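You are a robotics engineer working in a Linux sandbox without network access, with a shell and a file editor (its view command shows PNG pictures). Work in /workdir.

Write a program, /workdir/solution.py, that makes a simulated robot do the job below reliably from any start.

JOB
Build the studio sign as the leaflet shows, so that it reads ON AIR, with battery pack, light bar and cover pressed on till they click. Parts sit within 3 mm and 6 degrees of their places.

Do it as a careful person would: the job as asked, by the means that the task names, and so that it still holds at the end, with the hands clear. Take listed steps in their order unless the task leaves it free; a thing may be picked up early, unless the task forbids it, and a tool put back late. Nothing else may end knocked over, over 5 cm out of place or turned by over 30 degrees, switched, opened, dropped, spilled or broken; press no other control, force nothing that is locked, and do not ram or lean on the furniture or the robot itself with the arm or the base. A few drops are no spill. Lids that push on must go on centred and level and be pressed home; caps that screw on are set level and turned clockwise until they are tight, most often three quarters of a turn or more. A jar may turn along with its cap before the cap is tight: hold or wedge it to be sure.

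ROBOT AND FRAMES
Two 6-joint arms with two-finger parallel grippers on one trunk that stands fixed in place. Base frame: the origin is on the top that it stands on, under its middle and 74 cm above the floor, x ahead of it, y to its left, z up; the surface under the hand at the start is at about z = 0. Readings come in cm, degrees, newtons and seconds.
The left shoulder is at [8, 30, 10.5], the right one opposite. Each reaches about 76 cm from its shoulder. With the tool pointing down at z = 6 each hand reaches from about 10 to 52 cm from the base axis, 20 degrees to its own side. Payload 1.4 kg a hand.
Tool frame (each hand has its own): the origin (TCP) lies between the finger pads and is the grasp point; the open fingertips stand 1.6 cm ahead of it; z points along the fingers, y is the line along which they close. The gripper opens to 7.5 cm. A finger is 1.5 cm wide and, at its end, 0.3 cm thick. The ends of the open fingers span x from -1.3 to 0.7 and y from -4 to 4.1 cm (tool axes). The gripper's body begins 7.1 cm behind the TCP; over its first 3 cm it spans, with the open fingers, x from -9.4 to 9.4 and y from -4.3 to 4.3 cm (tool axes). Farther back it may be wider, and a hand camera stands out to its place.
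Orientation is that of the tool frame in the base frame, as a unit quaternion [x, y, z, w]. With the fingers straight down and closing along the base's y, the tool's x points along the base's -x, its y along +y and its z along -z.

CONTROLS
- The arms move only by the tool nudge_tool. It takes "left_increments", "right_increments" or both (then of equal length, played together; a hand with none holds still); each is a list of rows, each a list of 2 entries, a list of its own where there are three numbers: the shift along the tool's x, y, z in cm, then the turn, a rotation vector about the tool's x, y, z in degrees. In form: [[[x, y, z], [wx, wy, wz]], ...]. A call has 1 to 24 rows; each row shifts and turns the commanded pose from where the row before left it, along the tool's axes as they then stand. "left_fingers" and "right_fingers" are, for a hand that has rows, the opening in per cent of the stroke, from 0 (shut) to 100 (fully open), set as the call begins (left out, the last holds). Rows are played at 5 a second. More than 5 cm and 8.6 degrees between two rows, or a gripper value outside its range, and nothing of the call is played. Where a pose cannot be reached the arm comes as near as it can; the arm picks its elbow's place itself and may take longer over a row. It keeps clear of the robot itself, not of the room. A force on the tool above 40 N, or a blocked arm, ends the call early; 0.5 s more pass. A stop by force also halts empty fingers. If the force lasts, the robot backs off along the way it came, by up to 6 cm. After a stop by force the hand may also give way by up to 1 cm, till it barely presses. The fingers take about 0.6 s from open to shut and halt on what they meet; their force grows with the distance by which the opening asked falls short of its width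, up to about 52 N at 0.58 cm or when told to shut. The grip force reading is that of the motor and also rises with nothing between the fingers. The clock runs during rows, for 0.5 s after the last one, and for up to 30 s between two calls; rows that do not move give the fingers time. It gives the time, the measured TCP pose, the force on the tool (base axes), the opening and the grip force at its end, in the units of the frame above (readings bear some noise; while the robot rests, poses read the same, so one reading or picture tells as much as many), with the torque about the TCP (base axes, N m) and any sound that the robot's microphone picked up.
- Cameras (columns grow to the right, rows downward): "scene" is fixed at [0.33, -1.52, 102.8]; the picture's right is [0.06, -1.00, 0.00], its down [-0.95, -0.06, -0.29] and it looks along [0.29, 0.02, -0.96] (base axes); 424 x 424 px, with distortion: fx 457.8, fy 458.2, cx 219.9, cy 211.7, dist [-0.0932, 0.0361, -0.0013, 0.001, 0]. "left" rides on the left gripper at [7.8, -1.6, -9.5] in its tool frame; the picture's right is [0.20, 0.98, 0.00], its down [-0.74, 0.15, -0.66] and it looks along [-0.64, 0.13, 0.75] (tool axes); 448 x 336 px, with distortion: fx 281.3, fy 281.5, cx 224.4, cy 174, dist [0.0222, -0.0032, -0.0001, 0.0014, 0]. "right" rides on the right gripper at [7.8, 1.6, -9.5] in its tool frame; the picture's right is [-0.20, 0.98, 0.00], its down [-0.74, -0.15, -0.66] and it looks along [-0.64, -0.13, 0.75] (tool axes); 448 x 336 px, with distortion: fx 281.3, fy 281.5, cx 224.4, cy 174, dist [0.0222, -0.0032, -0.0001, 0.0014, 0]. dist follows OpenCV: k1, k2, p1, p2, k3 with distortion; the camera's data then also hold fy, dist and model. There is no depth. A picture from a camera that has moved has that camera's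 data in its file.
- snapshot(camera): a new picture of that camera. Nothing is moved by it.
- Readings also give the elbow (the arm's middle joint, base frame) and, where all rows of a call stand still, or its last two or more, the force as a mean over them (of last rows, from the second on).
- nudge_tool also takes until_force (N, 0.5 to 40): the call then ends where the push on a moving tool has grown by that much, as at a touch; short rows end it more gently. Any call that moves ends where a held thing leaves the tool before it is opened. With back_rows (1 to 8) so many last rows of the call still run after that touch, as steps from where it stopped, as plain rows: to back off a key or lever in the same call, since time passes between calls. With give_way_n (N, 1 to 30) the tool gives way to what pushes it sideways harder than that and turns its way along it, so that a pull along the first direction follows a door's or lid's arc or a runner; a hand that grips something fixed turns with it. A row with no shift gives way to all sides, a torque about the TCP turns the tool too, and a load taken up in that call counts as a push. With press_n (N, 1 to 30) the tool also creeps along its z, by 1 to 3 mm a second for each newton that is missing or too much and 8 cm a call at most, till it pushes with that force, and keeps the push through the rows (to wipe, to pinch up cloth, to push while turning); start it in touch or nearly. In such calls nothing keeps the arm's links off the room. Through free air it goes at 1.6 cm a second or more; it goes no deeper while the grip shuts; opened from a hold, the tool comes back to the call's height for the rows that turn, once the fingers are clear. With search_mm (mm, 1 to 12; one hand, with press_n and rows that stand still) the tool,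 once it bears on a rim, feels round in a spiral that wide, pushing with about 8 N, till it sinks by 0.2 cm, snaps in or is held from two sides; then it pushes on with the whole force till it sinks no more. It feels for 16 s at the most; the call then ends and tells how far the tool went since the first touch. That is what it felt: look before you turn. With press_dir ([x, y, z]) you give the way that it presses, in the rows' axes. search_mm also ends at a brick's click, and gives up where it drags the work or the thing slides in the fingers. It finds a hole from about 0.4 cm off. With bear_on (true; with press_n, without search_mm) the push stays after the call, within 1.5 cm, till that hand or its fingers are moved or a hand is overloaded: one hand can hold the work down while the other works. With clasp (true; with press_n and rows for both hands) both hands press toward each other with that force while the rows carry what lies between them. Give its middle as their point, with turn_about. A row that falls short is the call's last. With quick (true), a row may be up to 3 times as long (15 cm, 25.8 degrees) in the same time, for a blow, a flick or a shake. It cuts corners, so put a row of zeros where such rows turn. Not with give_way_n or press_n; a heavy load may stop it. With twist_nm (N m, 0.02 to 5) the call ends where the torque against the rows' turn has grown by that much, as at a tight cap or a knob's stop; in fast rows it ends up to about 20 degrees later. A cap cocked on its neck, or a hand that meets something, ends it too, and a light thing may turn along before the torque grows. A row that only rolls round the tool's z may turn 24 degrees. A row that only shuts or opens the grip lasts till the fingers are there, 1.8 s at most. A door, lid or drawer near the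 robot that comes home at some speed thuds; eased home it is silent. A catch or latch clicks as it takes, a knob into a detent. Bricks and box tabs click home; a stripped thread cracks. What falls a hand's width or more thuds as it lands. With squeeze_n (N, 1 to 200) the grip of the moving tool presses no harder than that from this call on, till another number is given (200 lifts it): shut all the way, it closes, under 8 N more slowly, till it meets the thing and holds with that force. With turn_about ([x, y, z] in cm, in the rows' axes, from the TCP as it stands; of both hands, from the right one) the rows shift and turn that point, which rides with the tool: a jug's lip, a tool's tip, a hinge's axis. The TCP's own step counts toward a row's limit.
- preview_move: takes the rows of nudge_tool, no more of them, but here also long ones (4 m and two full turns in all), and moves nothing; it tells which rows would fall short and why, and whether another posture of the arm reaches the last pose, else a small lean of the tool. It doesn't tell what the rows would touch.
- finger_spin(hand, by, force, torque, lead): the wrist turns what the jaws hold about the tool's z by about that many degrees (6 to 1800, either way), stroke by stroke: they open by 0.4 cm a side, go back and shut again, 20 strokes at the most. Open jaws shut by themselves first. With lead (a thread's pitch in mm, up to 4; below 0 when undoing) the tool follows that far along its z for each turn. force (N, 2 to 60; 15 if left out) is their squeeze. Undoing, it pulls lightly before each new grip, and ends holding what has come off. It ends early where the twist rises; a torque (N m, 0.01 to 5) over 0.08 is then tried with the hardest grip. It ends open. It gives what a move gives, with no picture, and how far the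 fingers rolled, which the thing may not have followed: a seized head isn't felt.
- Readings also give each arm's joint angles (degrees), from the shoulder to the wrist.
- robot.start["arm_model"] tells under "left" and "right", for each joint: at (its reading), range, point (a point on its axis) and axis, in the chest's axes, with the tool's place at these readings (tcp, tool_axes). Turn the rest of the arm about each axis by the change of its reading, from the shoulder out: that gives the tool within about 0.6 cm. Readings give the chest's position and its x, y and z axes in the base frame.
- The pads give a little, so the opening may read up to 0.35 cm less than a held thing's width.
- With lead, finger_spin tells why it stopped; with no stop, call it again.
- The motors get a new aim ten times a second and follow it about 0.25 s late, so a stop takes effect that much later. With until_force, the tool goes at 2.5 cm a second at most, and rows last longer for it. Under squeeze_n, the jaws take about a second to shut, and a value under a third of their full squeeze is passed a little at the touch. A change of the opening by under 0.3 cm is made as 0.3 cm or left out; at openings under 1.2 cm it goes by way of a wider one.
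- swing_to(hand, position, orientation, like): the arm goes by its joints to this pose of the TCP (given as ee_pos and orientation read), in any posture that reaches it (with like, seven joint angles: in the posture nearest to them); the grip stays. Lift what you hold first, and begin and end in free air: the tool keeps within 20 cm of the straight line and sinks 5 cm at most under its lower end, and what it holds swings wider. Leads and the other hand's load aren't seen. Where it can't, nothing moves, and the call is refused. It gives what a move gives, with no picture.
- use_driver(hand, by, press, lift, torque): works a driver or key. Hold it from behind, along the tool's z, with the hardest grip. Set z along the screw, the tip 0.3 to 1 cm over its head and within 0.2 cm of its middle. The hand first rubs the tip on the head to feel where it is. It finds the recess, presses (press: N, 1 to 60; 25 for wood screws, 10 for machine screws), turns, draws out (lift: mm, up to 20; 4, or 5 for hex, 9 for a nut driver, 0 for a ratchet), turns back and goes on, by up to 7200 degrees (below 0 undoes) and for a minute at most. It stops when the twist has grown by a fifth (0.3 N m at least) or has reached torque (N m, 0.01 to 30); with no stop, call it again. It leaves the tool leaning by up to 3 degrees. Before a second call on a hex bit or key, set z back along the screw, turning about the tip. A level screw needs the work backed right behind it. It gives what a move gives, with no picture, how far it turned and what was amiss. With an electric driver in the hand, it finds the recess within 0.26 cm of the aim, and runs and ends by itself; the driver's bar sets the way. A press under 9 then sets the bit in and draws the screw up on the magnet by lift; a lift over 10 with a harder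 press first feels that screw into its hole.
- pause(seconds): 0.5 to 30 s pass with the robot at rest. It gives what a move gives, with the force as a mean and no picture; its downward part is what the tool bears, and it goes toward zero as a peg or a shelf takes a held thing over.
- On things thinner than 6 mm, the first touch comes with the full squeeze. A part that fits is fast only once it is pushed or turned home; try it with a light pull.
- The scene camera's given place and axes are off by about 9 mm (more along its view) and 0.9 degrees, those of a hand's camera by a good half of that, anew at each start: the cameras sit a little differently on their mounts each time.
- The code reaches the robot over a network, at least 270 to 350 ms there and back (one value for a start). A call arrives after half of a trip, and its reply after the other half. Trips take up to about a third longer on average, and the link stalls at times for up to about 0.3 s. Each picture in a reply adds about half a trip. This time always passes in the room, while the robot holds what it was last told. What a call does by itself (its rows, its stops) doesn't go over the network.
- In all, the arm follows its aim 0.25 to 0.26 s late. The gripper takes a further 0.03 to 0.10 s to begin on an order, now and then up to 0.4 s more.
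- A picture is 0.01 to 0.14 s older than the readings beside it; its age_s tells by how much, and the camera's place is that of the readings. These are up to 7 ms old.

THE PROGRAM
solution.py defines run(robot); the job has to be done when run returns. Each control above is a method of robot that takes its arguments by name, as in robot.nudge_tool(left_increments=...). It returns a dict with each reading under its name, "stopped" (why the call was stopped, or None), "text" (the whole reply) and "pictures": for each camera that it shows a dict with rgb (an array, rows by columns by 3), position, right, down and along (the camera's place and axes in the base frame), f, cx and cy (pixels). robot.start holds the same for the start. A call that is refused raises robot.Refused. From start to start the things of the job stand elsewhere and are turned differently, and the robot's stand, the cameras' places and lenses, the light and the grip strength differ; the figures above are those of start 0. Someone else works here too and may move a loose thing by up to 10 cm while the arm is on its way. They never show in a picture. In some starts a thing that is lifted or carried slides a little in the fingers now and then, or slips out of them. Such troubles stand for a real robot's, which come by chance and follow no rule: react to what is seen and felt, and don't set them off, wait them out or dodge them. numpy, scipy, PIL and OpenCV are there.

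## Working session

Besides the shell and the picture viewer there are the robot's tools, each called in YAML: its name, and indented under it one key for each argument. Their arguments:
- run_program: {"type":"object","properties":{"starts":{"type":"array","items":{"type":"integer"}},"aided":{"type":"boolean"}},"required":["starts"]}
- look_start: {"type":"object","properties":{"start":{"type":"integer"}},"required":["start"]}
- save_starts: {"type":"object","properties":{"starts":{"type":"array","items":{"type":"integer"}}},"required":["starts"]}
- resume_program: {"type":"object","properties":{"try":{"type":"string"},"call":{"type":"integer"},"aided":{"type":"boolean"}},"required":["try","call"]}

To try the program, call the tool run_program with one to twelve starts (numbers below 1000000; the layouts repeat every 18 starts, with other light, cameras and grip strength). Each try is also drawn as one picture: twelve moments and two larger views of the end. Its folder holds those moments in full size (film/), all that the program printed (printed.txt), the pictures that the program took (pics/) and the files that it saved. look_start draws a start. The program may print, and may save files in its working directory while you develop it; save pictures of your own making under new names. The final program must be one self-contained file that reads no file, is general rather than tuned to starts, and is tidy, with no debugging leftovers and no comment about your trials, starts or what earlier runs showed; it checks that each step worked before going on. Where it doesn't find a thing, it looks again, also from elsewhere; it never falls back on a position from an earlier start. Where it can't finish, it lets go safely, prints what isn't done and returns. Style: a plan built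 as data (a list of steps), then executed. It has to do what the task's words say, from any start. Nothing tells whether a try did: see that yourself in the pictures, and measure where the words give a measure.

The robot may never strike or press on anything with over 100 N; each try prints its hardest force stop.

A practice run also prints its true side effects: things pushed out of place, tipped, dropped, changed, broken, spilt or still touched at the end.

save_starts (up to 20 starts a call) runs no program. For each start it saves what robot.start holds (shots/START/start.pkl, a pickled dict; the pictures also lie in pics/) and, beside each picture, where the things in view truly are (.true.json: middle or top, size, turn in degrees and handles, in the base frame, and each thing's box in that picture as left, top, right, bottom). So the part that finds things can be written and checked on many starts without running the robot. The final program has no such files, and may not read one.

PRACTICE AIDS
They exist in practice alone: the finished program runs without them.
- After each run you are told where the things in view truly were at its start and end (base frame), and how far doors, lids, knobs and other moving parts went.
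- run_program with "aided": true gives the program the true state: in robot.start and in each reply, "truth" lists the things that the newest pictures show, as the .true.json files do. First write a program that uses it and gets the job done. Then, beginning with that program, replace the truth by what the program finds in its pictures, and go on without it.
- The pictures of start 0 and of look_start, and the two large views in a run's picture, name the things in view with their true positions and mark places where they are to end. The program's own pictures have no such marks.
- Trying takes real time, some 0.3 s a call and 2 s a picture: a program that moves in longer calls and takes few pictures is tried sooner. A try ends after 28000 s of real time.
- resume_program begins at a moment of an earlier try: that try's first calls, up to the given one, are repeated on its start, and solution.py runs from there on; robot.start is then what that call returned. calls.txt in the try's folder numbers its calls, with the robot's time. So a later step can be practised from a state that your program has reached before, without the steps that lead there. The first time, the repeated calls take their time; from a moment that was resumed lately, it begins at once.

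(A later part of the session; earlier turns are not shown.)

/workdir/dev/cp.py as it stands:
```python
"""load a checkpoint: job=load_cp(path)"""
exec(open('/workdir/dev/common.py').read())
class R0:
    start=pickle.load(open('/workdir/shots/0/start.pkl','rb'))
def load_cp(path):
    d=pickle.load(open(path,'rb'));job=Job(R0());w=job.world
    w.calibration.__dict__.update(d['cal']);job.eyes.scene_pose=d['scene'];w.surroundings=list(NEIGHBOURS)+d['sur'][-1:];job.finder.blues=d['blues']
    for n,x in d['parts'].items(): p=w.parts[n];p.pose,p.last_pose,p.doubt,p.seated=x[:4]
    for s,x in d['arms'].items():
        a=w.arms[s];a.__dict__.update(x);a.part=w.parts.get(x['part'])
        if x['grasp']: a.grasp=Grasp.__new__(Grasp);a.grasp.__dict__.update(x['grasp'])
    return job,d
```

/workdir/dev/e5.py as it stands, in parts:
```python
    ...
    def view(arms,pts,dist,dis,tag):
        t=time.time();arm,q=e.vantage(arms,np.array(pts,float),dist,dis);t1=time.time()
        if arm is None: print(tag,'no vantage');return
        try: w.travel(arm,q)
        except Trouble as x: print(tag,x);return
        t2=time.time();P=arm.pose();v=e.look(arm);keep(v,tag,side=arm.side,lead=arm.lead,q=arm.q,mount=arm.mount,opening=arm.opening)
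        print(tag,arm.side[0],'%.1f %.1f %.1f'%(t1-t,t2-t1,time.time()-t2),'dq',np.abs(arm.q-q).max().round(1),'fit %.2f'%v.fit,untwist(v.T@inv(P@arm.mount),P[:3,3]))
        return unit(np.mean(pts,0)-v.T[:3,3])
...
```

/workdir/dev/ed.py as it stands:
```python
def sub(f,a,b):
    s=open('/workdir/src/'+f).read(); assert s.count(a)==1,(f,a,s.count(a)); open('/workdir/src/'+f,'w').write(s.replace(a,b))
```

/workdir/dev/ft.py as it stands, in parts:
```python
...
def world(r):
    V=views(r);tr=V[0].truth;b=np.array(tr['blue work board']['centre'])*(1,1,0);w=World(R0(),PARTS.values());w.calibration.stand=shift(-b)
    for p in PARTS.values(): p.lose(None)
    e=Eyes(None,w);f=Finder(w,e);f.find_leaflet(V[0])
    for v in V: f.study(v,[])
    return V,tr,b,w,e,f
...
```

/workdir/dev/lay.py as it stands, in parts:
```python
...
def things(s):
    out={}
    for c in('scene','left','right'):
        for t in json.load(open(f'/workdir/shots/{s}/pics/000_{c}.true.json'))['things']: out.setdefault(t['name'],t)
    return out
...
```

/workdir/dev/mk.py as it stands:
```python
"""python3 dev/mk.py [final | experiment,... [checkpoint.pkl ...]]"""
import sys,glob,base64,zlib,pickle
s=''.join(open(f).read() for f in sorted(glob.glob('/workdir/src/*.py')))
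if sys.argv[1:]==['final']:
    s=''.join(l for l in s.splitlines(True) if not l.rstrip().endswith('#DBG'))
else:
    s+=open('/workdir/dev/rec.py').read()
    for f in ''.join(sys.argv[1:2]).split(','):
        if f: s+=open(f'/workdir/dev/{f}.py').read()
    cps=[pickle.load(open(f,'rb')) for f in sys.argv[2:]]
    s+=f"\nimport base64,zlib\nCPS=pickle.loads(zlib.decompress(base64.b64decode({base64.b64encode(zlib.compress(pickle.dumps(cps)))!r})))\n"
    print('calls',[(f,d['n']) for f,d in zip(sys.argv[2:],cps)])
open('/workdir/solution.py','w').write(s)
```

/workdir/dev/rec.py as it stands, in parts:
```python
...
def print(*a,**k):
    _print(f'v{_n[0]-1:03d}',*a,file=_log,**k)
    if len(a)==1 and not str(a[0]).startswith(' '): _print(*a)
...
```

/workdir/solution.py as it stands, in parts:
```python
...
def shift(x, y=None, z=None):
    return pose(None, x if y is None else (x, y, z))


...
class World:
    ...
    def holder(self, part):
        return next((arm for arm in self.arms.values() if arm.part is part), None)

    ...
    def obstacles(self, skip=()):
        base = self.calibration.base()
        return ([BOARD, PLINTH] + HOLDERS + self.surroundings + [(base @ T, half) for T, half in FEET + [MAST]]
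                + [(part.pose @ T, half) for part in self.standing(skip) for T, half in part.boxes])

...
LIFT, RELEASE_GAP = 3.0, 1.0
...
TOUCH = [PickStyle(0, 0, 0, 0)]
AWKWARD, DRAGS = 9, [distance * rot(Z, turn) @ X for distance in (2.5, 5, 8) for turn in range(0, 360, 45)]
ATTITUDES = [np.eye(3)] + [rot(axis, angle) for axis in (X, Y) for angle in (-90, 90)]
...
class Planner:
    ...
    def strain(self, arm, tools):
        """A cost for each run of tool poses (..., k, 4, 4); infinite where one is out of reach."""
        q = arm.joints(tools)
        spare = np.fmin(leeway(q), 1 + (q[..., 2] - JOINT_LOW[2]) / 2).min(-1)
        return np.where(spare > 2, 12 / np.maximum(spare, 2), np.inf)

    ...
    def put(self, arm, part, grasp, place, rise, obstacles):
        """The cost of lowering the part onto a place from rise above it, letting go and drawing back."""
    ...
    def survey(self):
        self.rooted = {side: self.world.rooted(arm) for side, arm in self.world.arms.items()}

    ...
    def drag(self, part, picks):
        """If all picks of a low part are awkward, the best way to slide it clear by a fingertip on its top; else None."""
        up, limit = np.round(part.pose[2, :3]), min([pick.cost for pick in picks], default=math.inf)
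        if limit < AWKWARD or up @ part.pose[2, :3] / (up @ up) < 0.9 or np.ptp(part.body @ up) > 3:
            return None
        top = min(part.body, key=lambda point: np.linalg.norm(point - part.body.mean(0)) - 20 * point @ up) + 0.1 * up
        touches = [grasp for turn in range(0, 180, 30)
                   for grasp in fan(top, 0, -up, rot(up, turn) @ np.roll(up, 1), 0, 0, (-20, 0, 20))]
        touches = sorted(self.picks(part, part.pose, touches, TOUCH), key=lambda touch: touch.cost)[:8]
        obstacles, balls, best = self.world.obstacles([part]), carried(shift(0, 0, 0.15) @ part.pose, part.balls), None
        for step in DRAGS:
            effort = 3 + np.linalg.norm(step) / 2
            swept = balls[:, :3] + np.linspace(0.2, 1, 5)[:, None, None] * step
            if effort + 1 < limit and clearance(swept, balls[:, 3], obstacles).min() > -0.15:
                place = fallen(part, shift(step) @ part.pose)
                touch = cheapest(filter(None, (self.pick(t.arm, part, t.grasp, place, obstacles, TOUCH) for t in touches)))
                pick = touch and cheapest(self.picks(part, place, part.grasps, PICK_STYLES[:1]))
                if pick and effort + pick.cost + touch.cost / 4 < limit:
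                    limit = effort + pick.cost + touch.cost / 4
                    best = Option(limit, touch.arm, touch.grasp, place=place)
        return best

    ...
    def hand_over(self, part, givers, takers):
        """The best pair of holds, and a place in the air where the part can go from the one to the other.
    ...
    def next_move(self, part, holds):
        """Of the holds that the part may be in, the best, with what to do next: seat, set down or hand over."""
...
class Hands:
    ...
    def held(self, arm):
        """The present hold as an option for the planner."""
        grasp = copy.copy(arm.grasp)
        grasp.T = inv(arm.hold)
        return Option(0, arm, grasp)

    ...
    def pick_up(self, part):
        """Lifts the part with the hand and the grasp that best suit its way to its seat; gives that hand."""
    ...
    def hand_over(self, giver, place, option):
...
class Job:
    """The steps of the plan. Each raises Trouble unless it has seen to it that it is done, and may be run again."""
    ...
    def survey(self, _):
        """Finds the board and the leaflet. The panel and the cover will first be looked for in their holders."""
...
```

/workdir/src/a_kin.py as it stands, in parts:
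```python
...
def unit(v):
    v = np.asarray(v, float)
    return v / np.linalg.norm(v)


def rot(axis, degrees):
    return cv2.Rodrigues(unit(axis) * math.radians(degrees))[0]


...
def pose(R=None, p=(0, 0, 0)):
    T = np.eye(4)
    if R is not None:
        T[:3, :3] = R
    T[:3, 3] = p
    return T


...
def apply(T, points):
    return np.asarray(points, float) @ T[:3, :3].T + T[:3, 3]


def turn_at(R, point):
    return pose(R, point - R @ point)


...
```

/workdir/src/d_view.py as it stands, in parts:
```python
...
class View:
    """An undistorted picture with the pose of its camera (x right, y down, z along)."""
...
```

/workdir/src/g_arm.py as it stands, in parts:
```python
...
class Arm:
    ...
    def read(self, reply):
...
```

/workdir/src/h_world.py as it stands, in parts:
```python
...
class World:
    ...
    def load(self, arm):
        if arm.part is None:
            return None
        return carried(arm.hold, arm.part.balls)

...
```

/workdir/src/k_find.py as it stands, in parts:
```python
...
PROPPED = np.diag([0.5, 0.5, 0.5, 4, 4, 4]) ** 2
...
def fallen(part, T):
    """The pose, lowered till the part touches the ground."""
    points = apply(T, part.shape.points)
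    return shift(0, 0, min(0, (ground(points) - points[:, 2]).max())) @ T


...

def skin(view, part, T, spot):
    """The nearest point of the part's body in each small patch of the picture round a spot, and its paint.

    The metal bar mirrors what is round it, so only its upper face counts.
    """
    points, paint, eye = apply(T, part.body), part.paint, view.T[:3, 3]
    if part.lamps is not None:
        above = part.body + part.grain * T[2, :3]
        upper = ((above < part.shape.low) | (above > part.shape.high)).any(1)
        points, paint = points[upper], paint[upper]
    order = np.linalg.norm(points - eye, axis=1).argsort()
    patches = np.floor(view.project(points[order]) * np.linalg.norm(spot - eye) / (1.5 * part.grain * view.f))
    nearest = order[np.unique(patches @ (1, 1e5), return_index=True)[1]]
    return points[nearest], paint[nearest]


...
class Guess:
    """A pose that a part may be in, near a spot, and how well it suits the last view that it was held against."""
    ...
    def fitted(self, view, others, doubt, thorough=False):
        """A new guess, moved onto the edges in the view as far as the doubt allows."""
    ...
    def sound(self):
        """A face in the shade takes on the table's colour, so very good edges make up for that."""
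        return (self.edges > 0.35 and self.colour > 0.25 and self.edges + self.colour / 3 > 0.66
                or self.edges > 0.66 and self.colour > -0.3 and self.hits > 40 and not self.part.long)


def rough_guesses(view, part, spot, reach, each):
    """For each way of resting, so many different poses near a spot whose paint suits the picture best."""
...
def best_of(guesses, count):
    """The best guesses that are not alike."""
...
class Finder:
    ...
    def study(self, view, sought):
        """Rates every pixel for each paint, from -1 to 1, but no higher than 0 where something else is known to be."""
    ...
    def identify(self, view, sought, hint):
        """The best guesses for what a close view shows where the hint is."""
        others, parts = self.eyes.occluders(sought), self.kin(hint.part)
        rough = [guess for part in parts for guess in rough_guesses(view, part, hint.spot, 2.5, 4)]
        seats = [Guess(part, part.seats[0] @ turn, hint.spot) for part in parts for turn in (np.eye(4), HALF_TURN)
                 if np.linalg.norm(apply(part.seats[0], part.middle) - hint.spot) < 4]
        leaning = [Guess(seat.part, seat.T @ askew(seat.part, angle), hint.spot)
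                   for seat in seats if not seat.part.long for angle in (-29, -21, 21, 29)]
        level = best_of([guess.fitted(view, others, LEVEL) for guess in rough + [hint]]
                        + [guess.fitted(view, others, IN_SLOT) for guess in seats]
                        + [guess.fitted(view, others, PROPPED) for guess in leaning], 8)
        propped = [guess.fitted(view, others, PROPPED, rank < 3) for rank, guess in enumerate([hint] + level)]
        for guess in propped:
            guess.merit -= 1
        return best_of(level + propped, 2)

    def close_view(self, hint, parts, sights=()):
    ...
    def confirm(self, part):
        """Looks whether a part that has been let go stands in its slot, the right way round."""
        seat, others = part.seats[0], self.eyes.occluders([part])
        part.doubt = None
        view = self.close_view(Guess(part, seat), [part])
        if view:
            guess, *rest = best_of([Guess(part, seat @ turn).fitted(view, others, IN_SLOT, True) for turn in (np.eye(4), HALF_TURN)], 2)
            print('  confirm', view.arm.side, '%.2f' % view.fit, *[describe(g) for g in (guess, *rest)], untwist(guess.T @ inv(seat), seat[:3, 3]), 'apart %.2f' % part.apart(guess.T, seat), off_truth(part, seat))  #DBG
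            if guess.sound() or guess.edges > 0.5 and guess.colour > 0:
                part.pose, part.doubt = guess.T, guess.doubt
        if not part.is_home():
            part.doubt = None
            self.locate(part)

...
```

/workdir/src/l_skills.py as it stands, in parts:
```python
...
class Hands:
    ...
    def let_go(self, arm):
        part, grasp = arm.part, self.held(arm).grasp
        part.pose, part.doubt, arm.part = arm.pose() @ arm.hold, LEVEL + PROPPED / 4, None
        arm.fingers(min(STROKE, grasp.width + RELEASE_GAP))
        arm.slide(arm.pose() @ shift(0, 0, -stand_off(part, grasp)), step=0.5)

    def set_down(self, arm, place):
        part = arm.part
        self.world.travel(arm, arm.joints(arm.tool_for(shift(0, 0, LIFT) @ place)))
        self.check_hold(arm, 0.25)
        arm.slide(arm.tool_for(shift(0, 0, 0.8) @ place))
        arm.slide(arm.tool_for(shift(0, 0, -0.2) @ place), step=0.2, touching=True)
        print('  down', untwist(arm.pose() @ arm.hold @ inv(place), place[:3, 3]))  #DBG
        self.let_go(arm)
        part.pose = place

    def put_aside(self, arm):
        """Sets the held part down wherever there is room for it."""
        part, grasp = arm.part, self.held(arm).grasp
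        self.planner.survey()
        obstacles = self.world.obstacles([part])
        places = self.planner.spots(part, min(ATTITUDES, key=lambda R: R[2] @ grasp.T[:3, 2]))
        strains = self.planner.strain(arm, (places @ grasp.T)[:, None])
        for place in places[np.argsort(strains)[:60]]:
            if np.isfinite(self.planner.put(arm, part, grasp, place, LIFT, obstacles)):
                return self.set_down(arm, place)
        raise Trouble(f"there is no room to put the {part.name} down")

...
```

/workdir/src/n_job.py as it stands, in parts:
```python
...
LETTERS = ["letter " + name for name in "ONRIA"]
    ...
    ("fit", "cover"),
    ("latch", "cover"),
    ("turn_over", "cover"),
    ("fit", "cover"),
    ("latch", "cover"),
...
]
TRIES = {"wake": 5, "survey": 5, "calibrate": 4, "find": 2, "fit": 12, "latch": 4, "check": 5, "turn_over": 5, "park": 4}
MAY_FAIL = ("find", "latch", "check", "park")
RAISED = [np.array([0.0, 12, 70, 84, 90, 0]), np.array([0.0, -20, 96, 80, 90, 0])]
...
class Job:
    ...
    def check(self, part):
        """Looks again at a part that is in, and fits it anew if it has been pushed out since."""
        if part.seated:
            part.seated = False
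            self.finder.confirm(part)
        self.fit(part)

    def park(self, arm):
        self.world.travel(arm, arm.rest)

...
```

```bash
cd /workdir && export OMP_NUM_THREADS=1 OPENBLAS_NUM_THREADS=1 && cat > /tmp/e.py <<'E'
exec(open('/workdir/dev/ed.py').read())
sub('k_find.py','''def skin(view''','''def propped_up(part, T, eye):
    """Poses of a long part with one end raised, which look much the same from the eye as a level pose."""
    ends = apply(T, part.middle + np.outer((1, -1), X) * part.shape.high[0])
    for (high, low), rise in itertools.product((ends, ends[::-1]), (3, 6, 9)):
        raised = high + (eye - high) * rise / (eye - high)[2]
        axis = np.cross(unit(high - low), unit(raised - low))
        yield turn_at(rot(unit(axis), math.degrees(math.asin(np.linalg.norm(axis)))), low) @ T


def skin(view''')
sub('k_find.py','''        propped = [guess.fitted(view, others, PROPPED, rank < 3) for rank, guess in enumerate([hint] + level)]
''','''        propped = [guess.fitted(view, others, PROPPED, rank < 3) for rank, guess in enumerate([hint] + level)]
        if hint.part.long and level[0].edges < 0.75:
            propped += [Guess(hint.part, T, hint.spot).fitted(view, others, 4 * PROPPED, True)
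                        for T in propped_up(hint.part, best_of(level + propped, 1)[0].T, view.T[:3, 3])]
''')
E
python3 /tmp/e.py; sed -n 1,30p src/a_kin.py; python3 dev/mk.py; cat > /tmp/a.py <<'E'
exec(open('/workdir/dev/cp.py').read())
import time,itertools
np.set_printoptions(precision=2,suppress=True,linewidth=200)
job,d=load_cp('/workdir/runs/051_start344/cp_0412.pkl');w=job.world;p=w.parts['cover']
for i,spot in ((3,(-17.32,-4.89,2.7)),(5,(-20.15,-5.48,1.06)),(7,(-19.86,-10.27,.45)),(8,(-20.23,-11.15,1.38)),(9,(-20.23,-11.15,1.38))):
    t=pickle.load(open(f'/workdir/runs/053_start344/v{i:03d}.pkl','rb'));v=View(t['picture'],t['side']);v.T=t['T'];v.arm=w.arms[t['side']]
    v.free=np.unpackbits(t['free'])[:v.frame.size].reshape(v.frame.shape).astype(bool)
    job.finder.study(v,[p]);spot=np.array(spot)
    hint=best_of(rough_guesses(v,p,spot,5,1),1)[0];t0=time.time()
    for g in job.finder.identify(v,[p],Guess(p,hint.T)): print(i,'%.1f'%(time.time()-t0),apply(g.T,p.middle),g.T[2,:3],'m%.1f e%.2f c%.2f'%(g.merit,g.edges,g.colour))
E
python3 /tmp/a.py
```

```text
import collections
import contextlib
import copy
import math

import cv2
import numpy as np
from scipy import ndimage
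from scipy.spatial import ConvexHull
from scipy.spatial.distance import cdist
from scipy.spatial.transform import Rotation

# ---------------------------------------------------------------- geometry (cm, degrees)

X, Y, Z = np.eye(3)


def unit(v):
    v = np.asarray(v, float)
    return v / np.linalg.norm(v)


def rot(axis, degrees):
    return cv2.Rodrigues(unit(axis) * math.radians(degrees))[0]


def rotvec(R):
    """Rotation vector of a matrix, in degrees."""
    return np.degrees(Rotation.from_matrix(R).as_rotvec())

calls []
3 2.3 [-21.17  -8.93   4.68] [-0.32  0.07  0.95] m58.7 e0.90 c0.97
3 2.3 [-17.93  -7.68   5.97] [-0.2   0.06  0.98] m32.1 e0.59 c0.59
5 2.1 [-21.02  -9.03   5.02] [-0.31  0.05  0.95] m68.3 e0.80 c0.90
5 2.1 [-19.09  -6.59   0.55] [ 0. -0.  1.] m34.7 e0.35 c0.98
7 2.2 [-21.05  -9.     4.84] [-0.32  0.07  0.95] m67.0 e0.87 c0.96
7 2.2 [-20.46 -11.76   0.52] [-0.06 -0.14  0.99] m33.7 e0.53 c0.93
8 1.8 [-22.24  -8.29   3.83] [-0.33  0.04  0.94] m38.5 e0.93 c0.95
8 1.8 [-22.37  -7.6    3.44] [-0.3   0.04  0.95] m35.4 e0.91 c0.96
9 1.9 [-20.93  -8.96   4.91] [-0.3   0.06  0.95] m67.0 e0.80 c0.94
9 1.9 [-20.67  -8.55   0.65] [ 0.04 -0.04  1.  ] m40.7 e0.56 c0.94
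```

```bash
cd /workdir && export OMP_NUM_THREADS=1 OPENBLAS_NUM_THREADS=1 && cat > /tmp/e.py <<'E'
exec(open('/workdir/dev/ed.py').read())
sub('k_find.py','''    for (high, low), rise in itertools.product((ends, ends[::-1]), (3, 6, 9)):
        raised = high + (eye - high) * rise / (eye - high)[2]
        axis = np.cross(unit(high - low), unit(raised - low))
        yield turn_at(rot(unit(axis), math.degrees(math.asin(np.linalg.norm(axis)))), low) @ T
''','''    for high, low in (ends, ends[::-1]):
        for rise in (3, 6, 9):
            axis = np.cross(unit(high - low), unit(high - low + (eye - high) * rise / (eye - high)[2]))
            yield turn_at(rot(axis, math.degrees(math.asin(np.linalg.norm(axis)))), low) @ T
''')
sub('l_skills.py','''        """Sets the held part down wherever there is room for it."""''','''        """Sets the held part down wherever there is room for it, from a little higher if the fingers reach beyond it."""''')
sub('l_skills.py','''        for place in places[np.argsort(strains)[:60]]:
            if np.isfinite(self.planner.put(arm, part, grasp, place, LIFT, obstacles)):
                return self.set_down(arm, place)
''','''        for rise in (0, 0.5, 1):
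            for place in shift(0, 0, rise) @ places[np.argsort(strains)[:60]]:
                if np.isfinite(self.planner.put(arm, part, grasp, place, LIFT, obstacles)):
                    return self.set_down(arm, place)
''')
sub('l_skills.py','''        self.let_go(arm)
        part.pose = place
''','''        self.let_go(arm)
        part.pose = fallen(part, place)
''')
sub('n_job.py','''    ("latch", "cover"),
    *[("park"''','''    ("latch", "cover"),
    *[("recheck", name) for name in LETTERS],
    *[("park"''')
sub('n_job.py','''"check": 5, "turn_over": 5, "park": 4}''','''"check": 5, "turn_over": 5, "recheck": 2, "park": 4}''')
sub('n_job.py','''MAY_FAIL = ("find", "latch", "check", "park")''','''MAY_FAIL = ("find", "latch", "check", "turn_over", "recheck", "park")''')
sub('n_job.py','''    def park(self, arm):''','''    def recheck(self, part):
        """Checks a letter once more if the panel or the cover has gone astray, as it may have fallen on the letters."""
        if any(self.things[name].last_pose is not None for name in ("red panel", "cover")):
            self.check(part)

    def park(self, arm):''')
E
python3 /tmp/e.py; python3 dev/mk.py "" runs/051_start344/cp_0385.pkl; sed -i 's/^AWKWARD, DRAGS = 9,/AWKWARD, DRAGS = 7,/; s/effort = 3 + np/effort = 1 + np/' solution.py; grep -n "^AWKWARD\|effort = " solution.py | cut -c1-80
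```

```text
calls [('runs/051_start344/cp_0385.pkl', 385)]
1709:AWKWARD, DRAGS = 7, [distance * rot(Z, turn) @ X for distance in (2.5, 5, 8
1817:            effort = 1 + np.linalg.norm(step) / 2
```

resume_program:
  try: "runs/051_start344"
  call: 385
  aided: true

```text
start 344: the program ran to its end; ended at 1287 s after 214 calls; force stops 0; side effects: none; picture: runs/054_start344/film.png
truly, at the start (base frame, cm): o-shaped letter middle [29.3, 12.8, 3.5], turned 90.0 degrees; n-shaped letter middle [35.5, 18.0, 3.5], turned -90.0 degrees; a-shaped letter middle [39.9, 23.9, 3.5], turned 177.0 degrees; i-shaped letter middle [39.0, 37.7, 1.4], turned -88.0 degrees; r-shaped letter middle [31.4, 26.5, 3.5], turned 41.0 degrees; red panel middle [35.5, -22.3, 4.9], turned 0.0 degrees; light bar middle [42.3, 4.9, 1.3], turned 63.0 degrees; battery pack middle [34.9, -27.1, 2.0], turned 91.0 degrees; sign cover middle [35.5, -33.5, 1.9], turned 0.0 degrees; field recorder middle [48.0, 38.5, 3.1], turned -90.0 degrees; purple t-shirt middle [36.3, -51.2, 4.4], its own corners (two of the hem, then the upper outer ends) [[35.5, -41.8, 0.3], [38.1, -52.2, 0.2], [23.4, -43.1, 1.2], [42.2, -44.3, 0.1]], the middle of its top edge [33.1, -62.2, 0.5], 12% lying open; blue lead middle [33.4, 49.5, 0.3]; headphone amp middle [48.0, 51.5, 3.7], turned -90.0 degrees; purple lead middle [25.5, 49.5, 0.3]; blue work board middle [35.5, -4.0, 1.3], turned -90.0 degrees; sign plinth middle [29.1, -4.0, 6.1], turned -90.0 degrees
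truly, at the end (base frame, cm): o-shaped letter middle [25.4, 4.7, 5.1], turned 90.0 degrees; n-shaped letter middle [25.4, 0.9, 5.1], turned -90.0 degrees; a-shaped letter middle [25.4, -5.1, 5.1], turned 90.0 degrees; i-shaped letter middle [25.4, -8.9, 5.1], turned 89.0 degrees; r-shaped letter middle [25.4, -12.7, 5.1], turned -90.0 degrees; red panel middle [27.3, -4.1, 6.5], turned 90.0 degrees; battery pack middle [32.1, -4.0, 3.6], turned -90.0 degrees; sign cover middle [27.2, -4.0, 11.3], turned 90.0 degrees; purple lead middle [25.5, 49.5, 0.3]; blue lead middle [33.4, 49.5, 0.3]; purple t-shirt middle [36.3, -51.2, 4.4], its own corners (two of the hem, then the upper outer ends) [[35.5, -41.8, 0.3], [38.1, -52.2, 0.2], [23.4, -43.1, 1.2], [42.2, -44.3, 0.1]], the middle of its top edge [33.1, -62.2, 0.5], 12% lying open; headphone amp middle [48.0, 51.5, 3.7], turned -90.0 degrees; field recorder middle [48.0, 38.5, 3.1], turned -90.0 degrees
recheck letter A: the letter A is nowhere to be seen
recheck letter A: the letter A is nowhere to be seen
Not done: the letter A is not in place
```

```bash
cd /workdir; grep -vE "rub |press |hover|touch" runs/054_start344/log.txt | cut -c1-200 | head -90
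```

```text
v-01 == fit cover call 385 t 814.3 cpu 0
v002    inspect right 0.70 [-7.01  0.52  3.65] | cover up[ 0. -0.  1.] m3.4 e0.05 c0.69 s0.18 | cover up[0. 0. 1.] m1.6 e0.07 c0.55 s0.20 f0.93
v003    inspect left 0.80 [-4.64 -1.84  3.65] | cover up[-0.01  0.44  0.9 ] m5.2 e0.88 c-0.48 s0.22 | cover up[-0.01  0.02  1.  ] m2.8 e0.95 c-0.64 s0.22 f0.54
v004    inspect left 0.71 [2.34 4.19 1.05] | cover up[ 0.56 -0.02  0.83] m-13.1 e0.26 c-0.29 s0.32 | cover up[0. 0. 1.] m-15.4 e0.03 c-0.99 s0.22 f0.98
v005    inspect right 0.68 [-10.87 -15.37   3.3 ] | cover up[-0.  1.  0.] m-6.0 e0.11 c-0.85 s0.17 | cover up[ 0.  1. -0.] m-6.0 e0.11 c-0.85 s0.17 f0.07
v007    inspect left 0.51 [-13.01  -6.     1.05] | cover up[-0.45 -0.21  0.87] m70.7 e0.91 c0.94 s0.95 | cover up[-0.45  0.12  0.89] m51.4 e0.67 c0.98 s0.90 f0.63
v008    inspect left 0.67 [-16.03  -3.9    6.79] | cover up[-0.46 -0.21  0.86] m61.5 e0.92 c1.00 s1.00 | cover up[-0.06  0.01  1.  ] m26.9 e0.57 c0.96 s0.82 f0.82
v008   found cover credit 1.00 truth[ 0.04  0.04 -0.06] y152 t30
v008  pick right seat 3.2 5.4 [ 0.5   0.   -0.87] 864.5
v009    sight 0.87 | cover up[-0.45 -0.21  0.87] m33.5 e0.97 c0.98 s0.40 [-0.07  0.11 -0.12 -0.15  0.32 -0.32] truth[ 0.11 -0.07  0.06] y152 t30
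v009   closed 5.4 5.34 [-0.14 -0.05  0.01  0.44 -0.28 -0.01]
v009  move right seat 1.7 [ 0.5   0.   -0.87] 899.4
v009   seat at call 414
v011   hold 0.81 0.76 fit 0.81 [ 0.13 -0.    0.39 -0.62  0.    0.47] truth[-0.    0.01 -0.03] y90 t1
v013   hold 0.86 0.79 fit 0.73 [ 0.02 -0.01 -0.02  0.57 -0.13 -0.26] truth[ 0.06 -0.02 -0.05] y90 t4
v013   entered True 949.0 truth[ 0.02 -0.1   0.13] y90 t0
v013     ! 444  ['heard: snap']
v013 == latch cover call 447 t 960.8 cpu 19
v013 == turn_over cover call 447 t 960.8 cpu 19
v013 == fit cover call 447 t 960.8 cpu 19
v013 == latch cover call 447 t 960.8 cpu 19
v013 == recheck letter O call 447 t 960.8 cpu 19
v014   confirm left 0.75 | O up[-0.   -0.01  1.  ] m11.4 e0.82 c0.80 s0.85 [  -0.02   -0.03    0.11    1.08   -0.35 -179.97] apart 0.16 truth[0.02 0.   0.01] y90 t0
v015 == recheck letter N call 452 t None cpu 20
v016   confirm left 0.73 | N up[ 0. -0.  1.] m12.5 e0.86 c0.74 s0.87 | N up[-0.    0.01  1.  ] m3.4 e0.56 c0.06 s0.87 [-0.05  0.04  0.05 -0.1   0.25 -0.19] apart 0.08 truth[0.02 0.   0.01] y-90 t0
v017 == recheck letter R call 455 t None cpu 21
v018   confirm left 0.75 | R up[0.   0.01 1.  ] m12.9 e0.87 c0.91 s0.88 | R up[-0.03 -0.01  1.  ] m3.6 e0.42 c0.48 s0.88 [-0.02 -0.02  0.07 -0.11 -0.39 -0.11] apart 0.10 truth[0.02 0.   0.01] y-90 t0
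v019 == recheck letter I call 458 t None cpu 22
v020   confirm left 0.73 | I up[0. 0. 1.] m7.7 e0.79 c0.82 s0.85 [ 0.01 -0.01  0.07 -0.03 -0.28 -0.24] apart 0.08 truth[0.02 0.   0.02] y89 t0
v021 == recheck letter A call 461 t None cpu 22
v022   confirm left 0.69 | A up[0.   0.01 1.  ] m6.1 e0.83 c-0.23 s0.86 [ 0.03  0.06  0.06 -0.13 -0.42 -0.19] apart 0.10 truth[0.02 0.   0.01] y90 t0
v023    inspect left 0.70 [-10.12  -1.1    5.08] | A up[-0.   -0.01  1.  ] m6.2 e0.83 c-0.13 s0.86 | A up[ 0.96  0.   -0.26] m0.1 e0.32 c0.33 s0.91 f0.75
v026    inspect right 0.76 [-10.12  -1.1    5.08] | A up[0. 0. 1.] m6.8 e0.83 c-0.01 s0.90 | A up[-0.    1.   -0.01] m0.0 e0.42 c-0.05 s0.67 f0.62
v056 recheck letter A: the letter A is nowhere to be seen
v056 == recheck letter A call 528 t None cpu 34
v060    inspect right 0.76 [-10.12  -1.1    5.08] | A up[0. 0. 1.] m5.6 e0.79 c-0.19 s0.90 | A up[-0.    1.   -0.01] m-0.1 e0.41 c-0.08 s0.67 f0.63
v090    inspect left 0.00 [18.13 37.07  2.88] | A up[-0.  1. -0.] m-5.0 e0.13 c0.00 s1.00 | A up[ 0.97  0.   -0.26] m-5.3 e0.09 c0.00 s1.00 f0.77
v091    inspect left 0.00 [18.13 37.07  2.88] | A up[-0.01  1.    0.01] m-2.6 e0.31 c-0.00 s1.00 | A up[-0.  0.  1.] m-3.6 e0.03 c0.00 s0.96 f0.48
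v092 recheck letter A: the letter A is nowhere to be seen
v092 == park left arm call 597 t 1283.2 cpu 45
v092 == park right arm call 598 t 1284.8 cpu 45
v092 Not done: the letter A is not in place
v092 end call 599 t 1286.4 cpu 45
```

```bash
cd /workdir && export OMP_NUM_THREADS=1 OPENBLAS_NUM_THREADS=1 && cat > /tmp/e.py <<'E'
exec(open('/workdir/dev/ed.py').read())
sub('k_find.py','''            if guess.sound() or guess.edges > 0.5 and guess.colour > 0:''','''            if guess.sound() or guess.edges > 0.5 and guess.colour > 0 or guess.edges > 0.7 and not part.long:''')
E
python3 /tmp/e.py; cat > dev/stage.py <<'E'

_fit2=Job.fit;_once=[0]
def _stage(self,part):
    if not _once[0]:
        _once[0]=1;h=self.hands
        part.pose=part.pose@part.upside_down
        arm=h.pick_up(part)
        move=h.planner.next_move(part,[h.held(arm)]);print(' stage',move.move,move.cost)
        h.hand_over(arm,move.place,move.taker);arm=self.world.holder(part)
        h.planner.survey();obs=self.world.obstacles([part])
        places=[pose(rot(Z,t),(-17.5,y,0.75)) for y in (-2,-6,2) for t in (90,-90)]
        place=min(places,key=lambda T:h.planner.strain(arm,(T@h.held(arm).grasp.T@shift(0,0,-2))[None]))
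        h.set_down(arm,place);part.last_pose=part.pose;part.doubt=None;print(' staged',ROBOT[0].n)
    return _fit2(self,part)
Job.fit=_stage
E
python3 dev/mk.py "" runs/051_start344/cp_0375.pkl; cat dev/stage.py >> solution.py; sed -i 's/^AWKWARD, DRAGS = 9,/AWKWARD, DRAGS = 7,/; s/effort = 3 + np/effort = 1 + np/' solution.py
```

```text
calls [('runs/051_start344/cp_0375.pkl', 375)]
```

resume_program:
  try: "runs/051_start344"
  call: 375
  aided: true

```text
start 344: the program ran to its end; ended at 1274 s after 230 calls; force stops 0; side effects: none; picture: runs/055_start344/film.png
truly, at the start (base frame, cm): o-shaped letter middle [29.3, 12.8, 3.5], turned 90.0 degrees; n-shaped letter middle [35.5, 18.0, 3.5], turned -90.0 degrees; a-shaped letter middle [39.9, 23.9, 3.5], turned 177.0 degrees; i-shaped letter middle [39.0, 37.7, 1.4], turned -88.0 degrees; r-shaped letter middle [31.4, 26.5, 3.5], turned 41.0 degrees; red panel middle [35.5, -22.3, 4.9], turned 0.0 degrees; light bar middle [42.3, 4.9, 1.3], turned 63.0 degrees; battery pack middle [34.9, -27.1, 2.0], turned 91.0 degrees; sign cover middle [35.5, -33.5, 1.9], turned 0.0 degrees; field recorder middle [48.0, 38.5, 3.1], turned -90.0 degrees; purple t-shirt middle [36.3, -51.2, 4.4], its own corners (two of the hem, then the upper outer ends) [[35.5, -41.8, 0.3], [38.1, -52.2, 0.2], [23.4, -43.1, 1.2], [42.2, -44.3, 0.1]], the middle of its top edge [33.1, -62.2, 0.5], 12% lying open; blue lead middle [33.4, 49.5, 0.3]; headphone amp middle [48.0, 51.5, 3.7], turned -90.0 degrees; purple lead middle [25.5, 49.5, 0.3]; blue work board middle [35.5, -4.0, 1.3], turned -90.0 degrees; sign plinth middle [29.1, -4.0, 6.1], turned -90.0 degrees
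truly, at the end (base frame, cm): o-shaped letter middle [25.4, 4.7, 5.1], turned 90.0 degrees; n-shaped letter middle [25.4, 0.9, 5.1], turned -90.0 degrees; a-shaped letter middle [25.4, -5.1, 5.1], turned 90.0 degrees; i-shaped letter middle [25.4, -8.9, 5.1], turned 89.0 degrees; r-shaped letter middle [25.4, -12.7, 5.1], turned -90.0 degrees; red panel middle [27.1, -4.1, 6.5], turned 90.0 degrees; battery pack middle [32.1, -4.0, 3.6], turned -90.0 degrees; sign cover middle [27.2, -4.0, 11.3], turned -90.0 degrees; purple lead middle [25.5, 49.5, 0.3]; purple t-shirt middle [36.3, -51.2, 4.4], its own corners (two of the hem, then the upper outer ends) [[35.5, -41.8, 0.3], [38.1, -52.2, 0.2], [23.4, -43.1, 1.2], [42.2, -44.3, 0.1]], the middle of its top edge [33.1, -62.2, 0.5], 12% lying open; blue lead middle [33.4, 49.5, 0.3]; field recorder middle [48.0, 38.5, 3.1], turned -90.0 degrees
latch cover: the cover did not click
latch cover: the cover did not click
latch cover: the cover did not click
latch cover: the cover did not click
The sign is built.
```

```bash
cd /workdir; grep -vE "rub |press |hover|touch" runs/055_start344/log.txt | cut -c1-200 | head -90
```

```text
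v-01 == fit cover call 375 t 792.8 cpu 1
v-01  pick right hand over 15.1 5.4 [0. 0. 1.] 792.8
v000    sight 0.99 | cover up[-0. -0. -1.] m23.0 e0.99 c1.00 s0.17 [ 0.19 -0.05 -0.1  -0.13  0.44 -0.43] truth[-0.15  0.03  0.07] y0 t0
v001    sight 0.99 | cover up[-0.  0. -1.] m22.6 e0.99 c1.00 s0.16 [ 0.01 -0.    0.   -0.11  0.09  0.02] truth[-0.16  0.03  0.07] y0 t0
v001   closed 5.4 5.37 [-0.02  0.04 -0.05 -0.34  0.3  -1.82]
v001  stage hand over 10.726713002918165
v002   hold 0.00 fit 0.98 [ 0.14  0.02  0.92 -0.09 -6.79  0.23] truth[ 0.1  -0.19 -0.72] y-160 t101
v003   hand-over 0.84 fit 0.95 [ 0.06 -0.18 -0.68 -0.37 -0.73  0.95] truth[-0.04  0.09  0.07] y-160 t101
v003   closed 5.4 5.34 [ 0.03 -0.04  0.08  0.29  0.13 -0.1 ]
v004   hold 0.90 fit 0.97 [-0.02  0.01  0.01 -0.11  0.35 -0.21] truth[ 0.11 -0.05 -0.07] y90 t178
v004   down [-0.17 -0.12  0.05 -0.1   0.44 -0.32]
v004  staged 405
v006    inspect left 0.77 [-17.5   -6.     0.45] | cover up[-0.04 -0.06  1.  ] m61.1 e0.92 c0.99 s0.97 | cover up[ 0.37 -0.19  0.91] m35.6 e0.65 c0.54 s0.94 f0.84
v006   found cover credit 1.00 truth?[ 0.07 -0.21  0.57] y89 t180
v006  pick left seat 9.9 5.4 [-0.5   0.   -0.87] 873.9
v007    sight 0.85 | cover up[-0.03 -0.06  1.  ] m27.2 e0.77 c0.91 s0.36 [-0.03 -0.04  0.13  0.47 -0.03  1.23] truth?[ 0.1  -0.17 -0.03] y89 t180
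v008    sight 0.86 | cover up[-0.03 -0.06  1.  ] m26.1 e0.78 c0.93 s0.32 [ 0.03 -0.05 -0.01 -0.04  0.14 -0.02] truth?[ 0.07 -0.12 -0.02] y89 t180
v008   closed 5.4 5.31 [-0.01 -0.05  0.09 -0.23 -0.13  0.88]
v008  move left seat 6.5 [-0.5   0.   -0.87] 895.7
v008   seat at call 418
v010   hold 1.00 0.73 fit 0.56 [-0.07  0.05  0.41 -0.27  1.63 -0.08] truth[-0.02  0.01 -0.28] y90 t176
v012   hold 1.00 0.73 fit 0.61 [-0.03 -0.01  0.06  0.09 -0.09 -0.06] truth[-0.02  0.04 -0.28] y90 t174
v012   entered True 935.9 truth[0.02 0.   0.03] y90 t175
v014   hold 0.98 0.75 fit 0.55 [ 0.23 -0.06  0.2   1.1  -0.2  -0.66] truth[0.03 0.02 0.05] y90 t175
v014    height 0.15 apart 0.19 truth[0.02 0.   0.03] y90 t175
v015   confirm left 0.91 | cover up[0.   0.01 1.  ] m49.5 e0.83 c0.97 s1.00 [  -0.      0.02    0.02   -0.69    0.04 -179.91] apart 0.06 truth[0.02 0.   0.03] y90 t180
v015 == latch cover call 453 t None cpu 18
v016   poke right [-0.26  0.   -0.97] truth[0.02 0.   0.03] y90 t180
v016 latch cover: the cover did not click
v016 == latch cover call 465 t 982.2 cpu 18
v017   confirm right 0.76 | cover up[ 0.   -0.01  1.  ] m50.9 e0.88 c0.97 s1.00 [-0.01 -0.02 -0.02 -0.01  0.43  0.02] apart 0.05 truth[0.02 0.   0.03] y90 t180
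v019    inspect right 0.76 [-8.32 -0.02 11.25] | cover up[ 0.   -0.01  1.  ] m50.6 e0.87 c0.98 s1.00 | cover up[0. 0. 1.] m-1.2 e0.22 c0.83 s0.10 f0.76
v019   found cover credit 1.00 truth[0.04 0.01 0.04] y90 t180
v020   poke left [ 0.26  0.   -0.97] truth[0.02 0.   0.03] y90 t180
v020 latch cover: the cover did not click
v020 == latch cover call 485 t 1022.0 cpu 20
v021   confirm left 0.91 | cover up[ 0. -0.  1.] m48.2 e0.82 c0.97 s1.00 [-0.01  0.02  0.01 -0.06  0.28 -0.01] apart 0.04 truth[0.02 0.   0.03] y90 t180
v023    inspect left 0.92 [-8.33  0.02 11.28] | cover up[ 0.   -0.01  1.  ] m49.7 e0.84 c0.98 s1.00 | cover up[0. 0. 1.] m0.9 e0.09 c0.97 s0.18 f0.76
v023   found cover credit 1.00 truth[ 0.02 -0.02  0.03] y90 t180
v024   poke right [-0.26  0.   -0.97] truth[0.02 0.   0.03] y90 t180
v024 latch cover: the cover did not click
v024 == latch cover call 506 t 1063.7 cpu 23
v025   confirm right 0.78 | cover up[0. 0. 1.] m45.2 e0.86 c0.94 s0.96 [-0.03 -0.01 -0.05 -0.04 -0.21 -0.05] apart 0.07 truth[0.02 0.   0.03] y90 t180
v027    inspect right 0.78 [-8.35 -0.01 11.22] | cover up[0. 0. 1.] m44.6 e0.85 c0.94 s0.97 | cover up[-0. -0.  1.] m-0.9 e0.26 c0.38 s0.25 f0.67
v027   found cover credit 1.00 truth[0.06 0.01 0.07] y90 t180
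v028   poke left [ 0.26  0.   -0.97] truth[0.02 0.   0.03] y90 t180
v028 latch cover: the cover did not click
v028 == turn_over cover call 528 t 1112.7 cpu 25
v028  pick right hand over 15.0 5.4 [-0.5   0.    0.87] 1112.7
v029    sight 0.96 | cover up[-0. -0. -1.] m16.8 e0.96 c0.46 s0.40 [-0.07 -0.08 -0.12  0.21 -0.14  0.07] truth[0.09 0.08 0.15] y90 t180
v029   closed 5.4 5.34 [-0.02  0.02  0.02 -0.1   0.11 -0.11]
v029 == fit cover call 534 t 1128.1 cpu 28
v029  move right hand over 9.5 [-0.5   0.    0.87] 1128.1
v030   narrow 0.93 wide 0.96 0.25
v030   hold 0.00 fit 0.96 [-0.25 -0.    0.43 -0.01 -4.89  0.03] truth[ 0.04 -0.27 -0.53] y-27 t92
v031   hand-over 0.86 fit 0.90 [-0.16 -0.24 -0.22 -0.37 -0.32  1.16] truth[ 0.11 -0.04 -0.41] y-27 t92
v032   hand-over 0.87 fit 0.91 [ 0.02 -0.03 -0.17 -0.26  0.2   0.2 ] truth[ 0.08 -0.01 -0.35] y-27 t92
v032   closed 5.4 5.34 [-0.01  0.   -0.01  0.09 -0.18  0.16]
v032  move left seat 1.5 [-0.5   0.   -0.87] 1155.9
v032   seat at call 547
v034   hold 1.00 0.73 fit 0.77 [-0.23  0.02  0.17  0.16  0.94 -0.24] truth[ 0.04  0.01 -0.03] y-90 t3
v036   hold 1.00 0.73 fit 0.81 [ 0.   -0.   -0.   -0.1  -0.07  0.05] truth[ 0.03 -0.01 -0.02] y-91 t3
v036   entered True 1224.1 truth[0.02 0.   0.23] y-90 t1
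v036     ! 582  ['heard: snap']
v036 == latch cover call 585 t 1235.0 cpu 33
v036 == recheck letter O call 585 t 1235.0 cpu 33
v037   confirm left 0.70 | O up[-0.   -0.01  1.  ] m10.6 e0.82 c0.69 s0.87 [ -0.02  -0.02   0.11  -0.81   0.25 179.97] apart 0.14 truth[0.02 0.   0.01] y90 t0
v038 == recheck letter N call 590 t None cpu 34
v039   confirm left 0.73 | N up[0. 0. 1.] m10.1 e0.86 c0.79 s0.89 | N up[-0.    0.04  1.  ] m2.2 e0.57 c-0.15 s0.86 [-0.01  0.02  0.07 -0.04 -0.23 -0.01] apart 0.08 truth[0.02 0.   0.01] y-90 t0
v040 == recheck letter R call 593 t None cpu 35
v041   confirm left 0.75 | R up[0.   0.01 1.  ] m11.2 e0.86 c0.80 s0.89 | R up[-0.02 -0.01  1.  ] m0.7 e0.39 c0.20 s0.89 [-0.03 -0.03  0.08 -0.03 -0.41  0.09] apart 0.12 truth[0.02 0.   0.01] y-90 t0
v042 == recheck letter I call 596 t None cpu 35
v043   confirm left 0.73 | I up[0. 0. 1.] m7.3 e0.81 c0.57 s0.84 [ 0.   -0.01  0.07 -0.04 -0.18 -0.22] apart 0.08 truth[0.02 0.   0.02] y89 t0
v044 == recheck letter A call 599 t None cpu 36
v045   confirm left 0.71 | A up[0.   0.01 1.  ] m6.1 e0.83 c-0.20 s0.85 [ 0.03  0.05  0.07 -0.21 -0.47 -0.16] apart 0.11 truth[0.02 0.   0.01] y90 t0
v046 == park left arm call 602 t None cpu 37
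v046 == park right arm call 604 t 1272.4 cpu 37
v046 The sign is built.
v046 end call 605 t 1273.9 cpu 37
```

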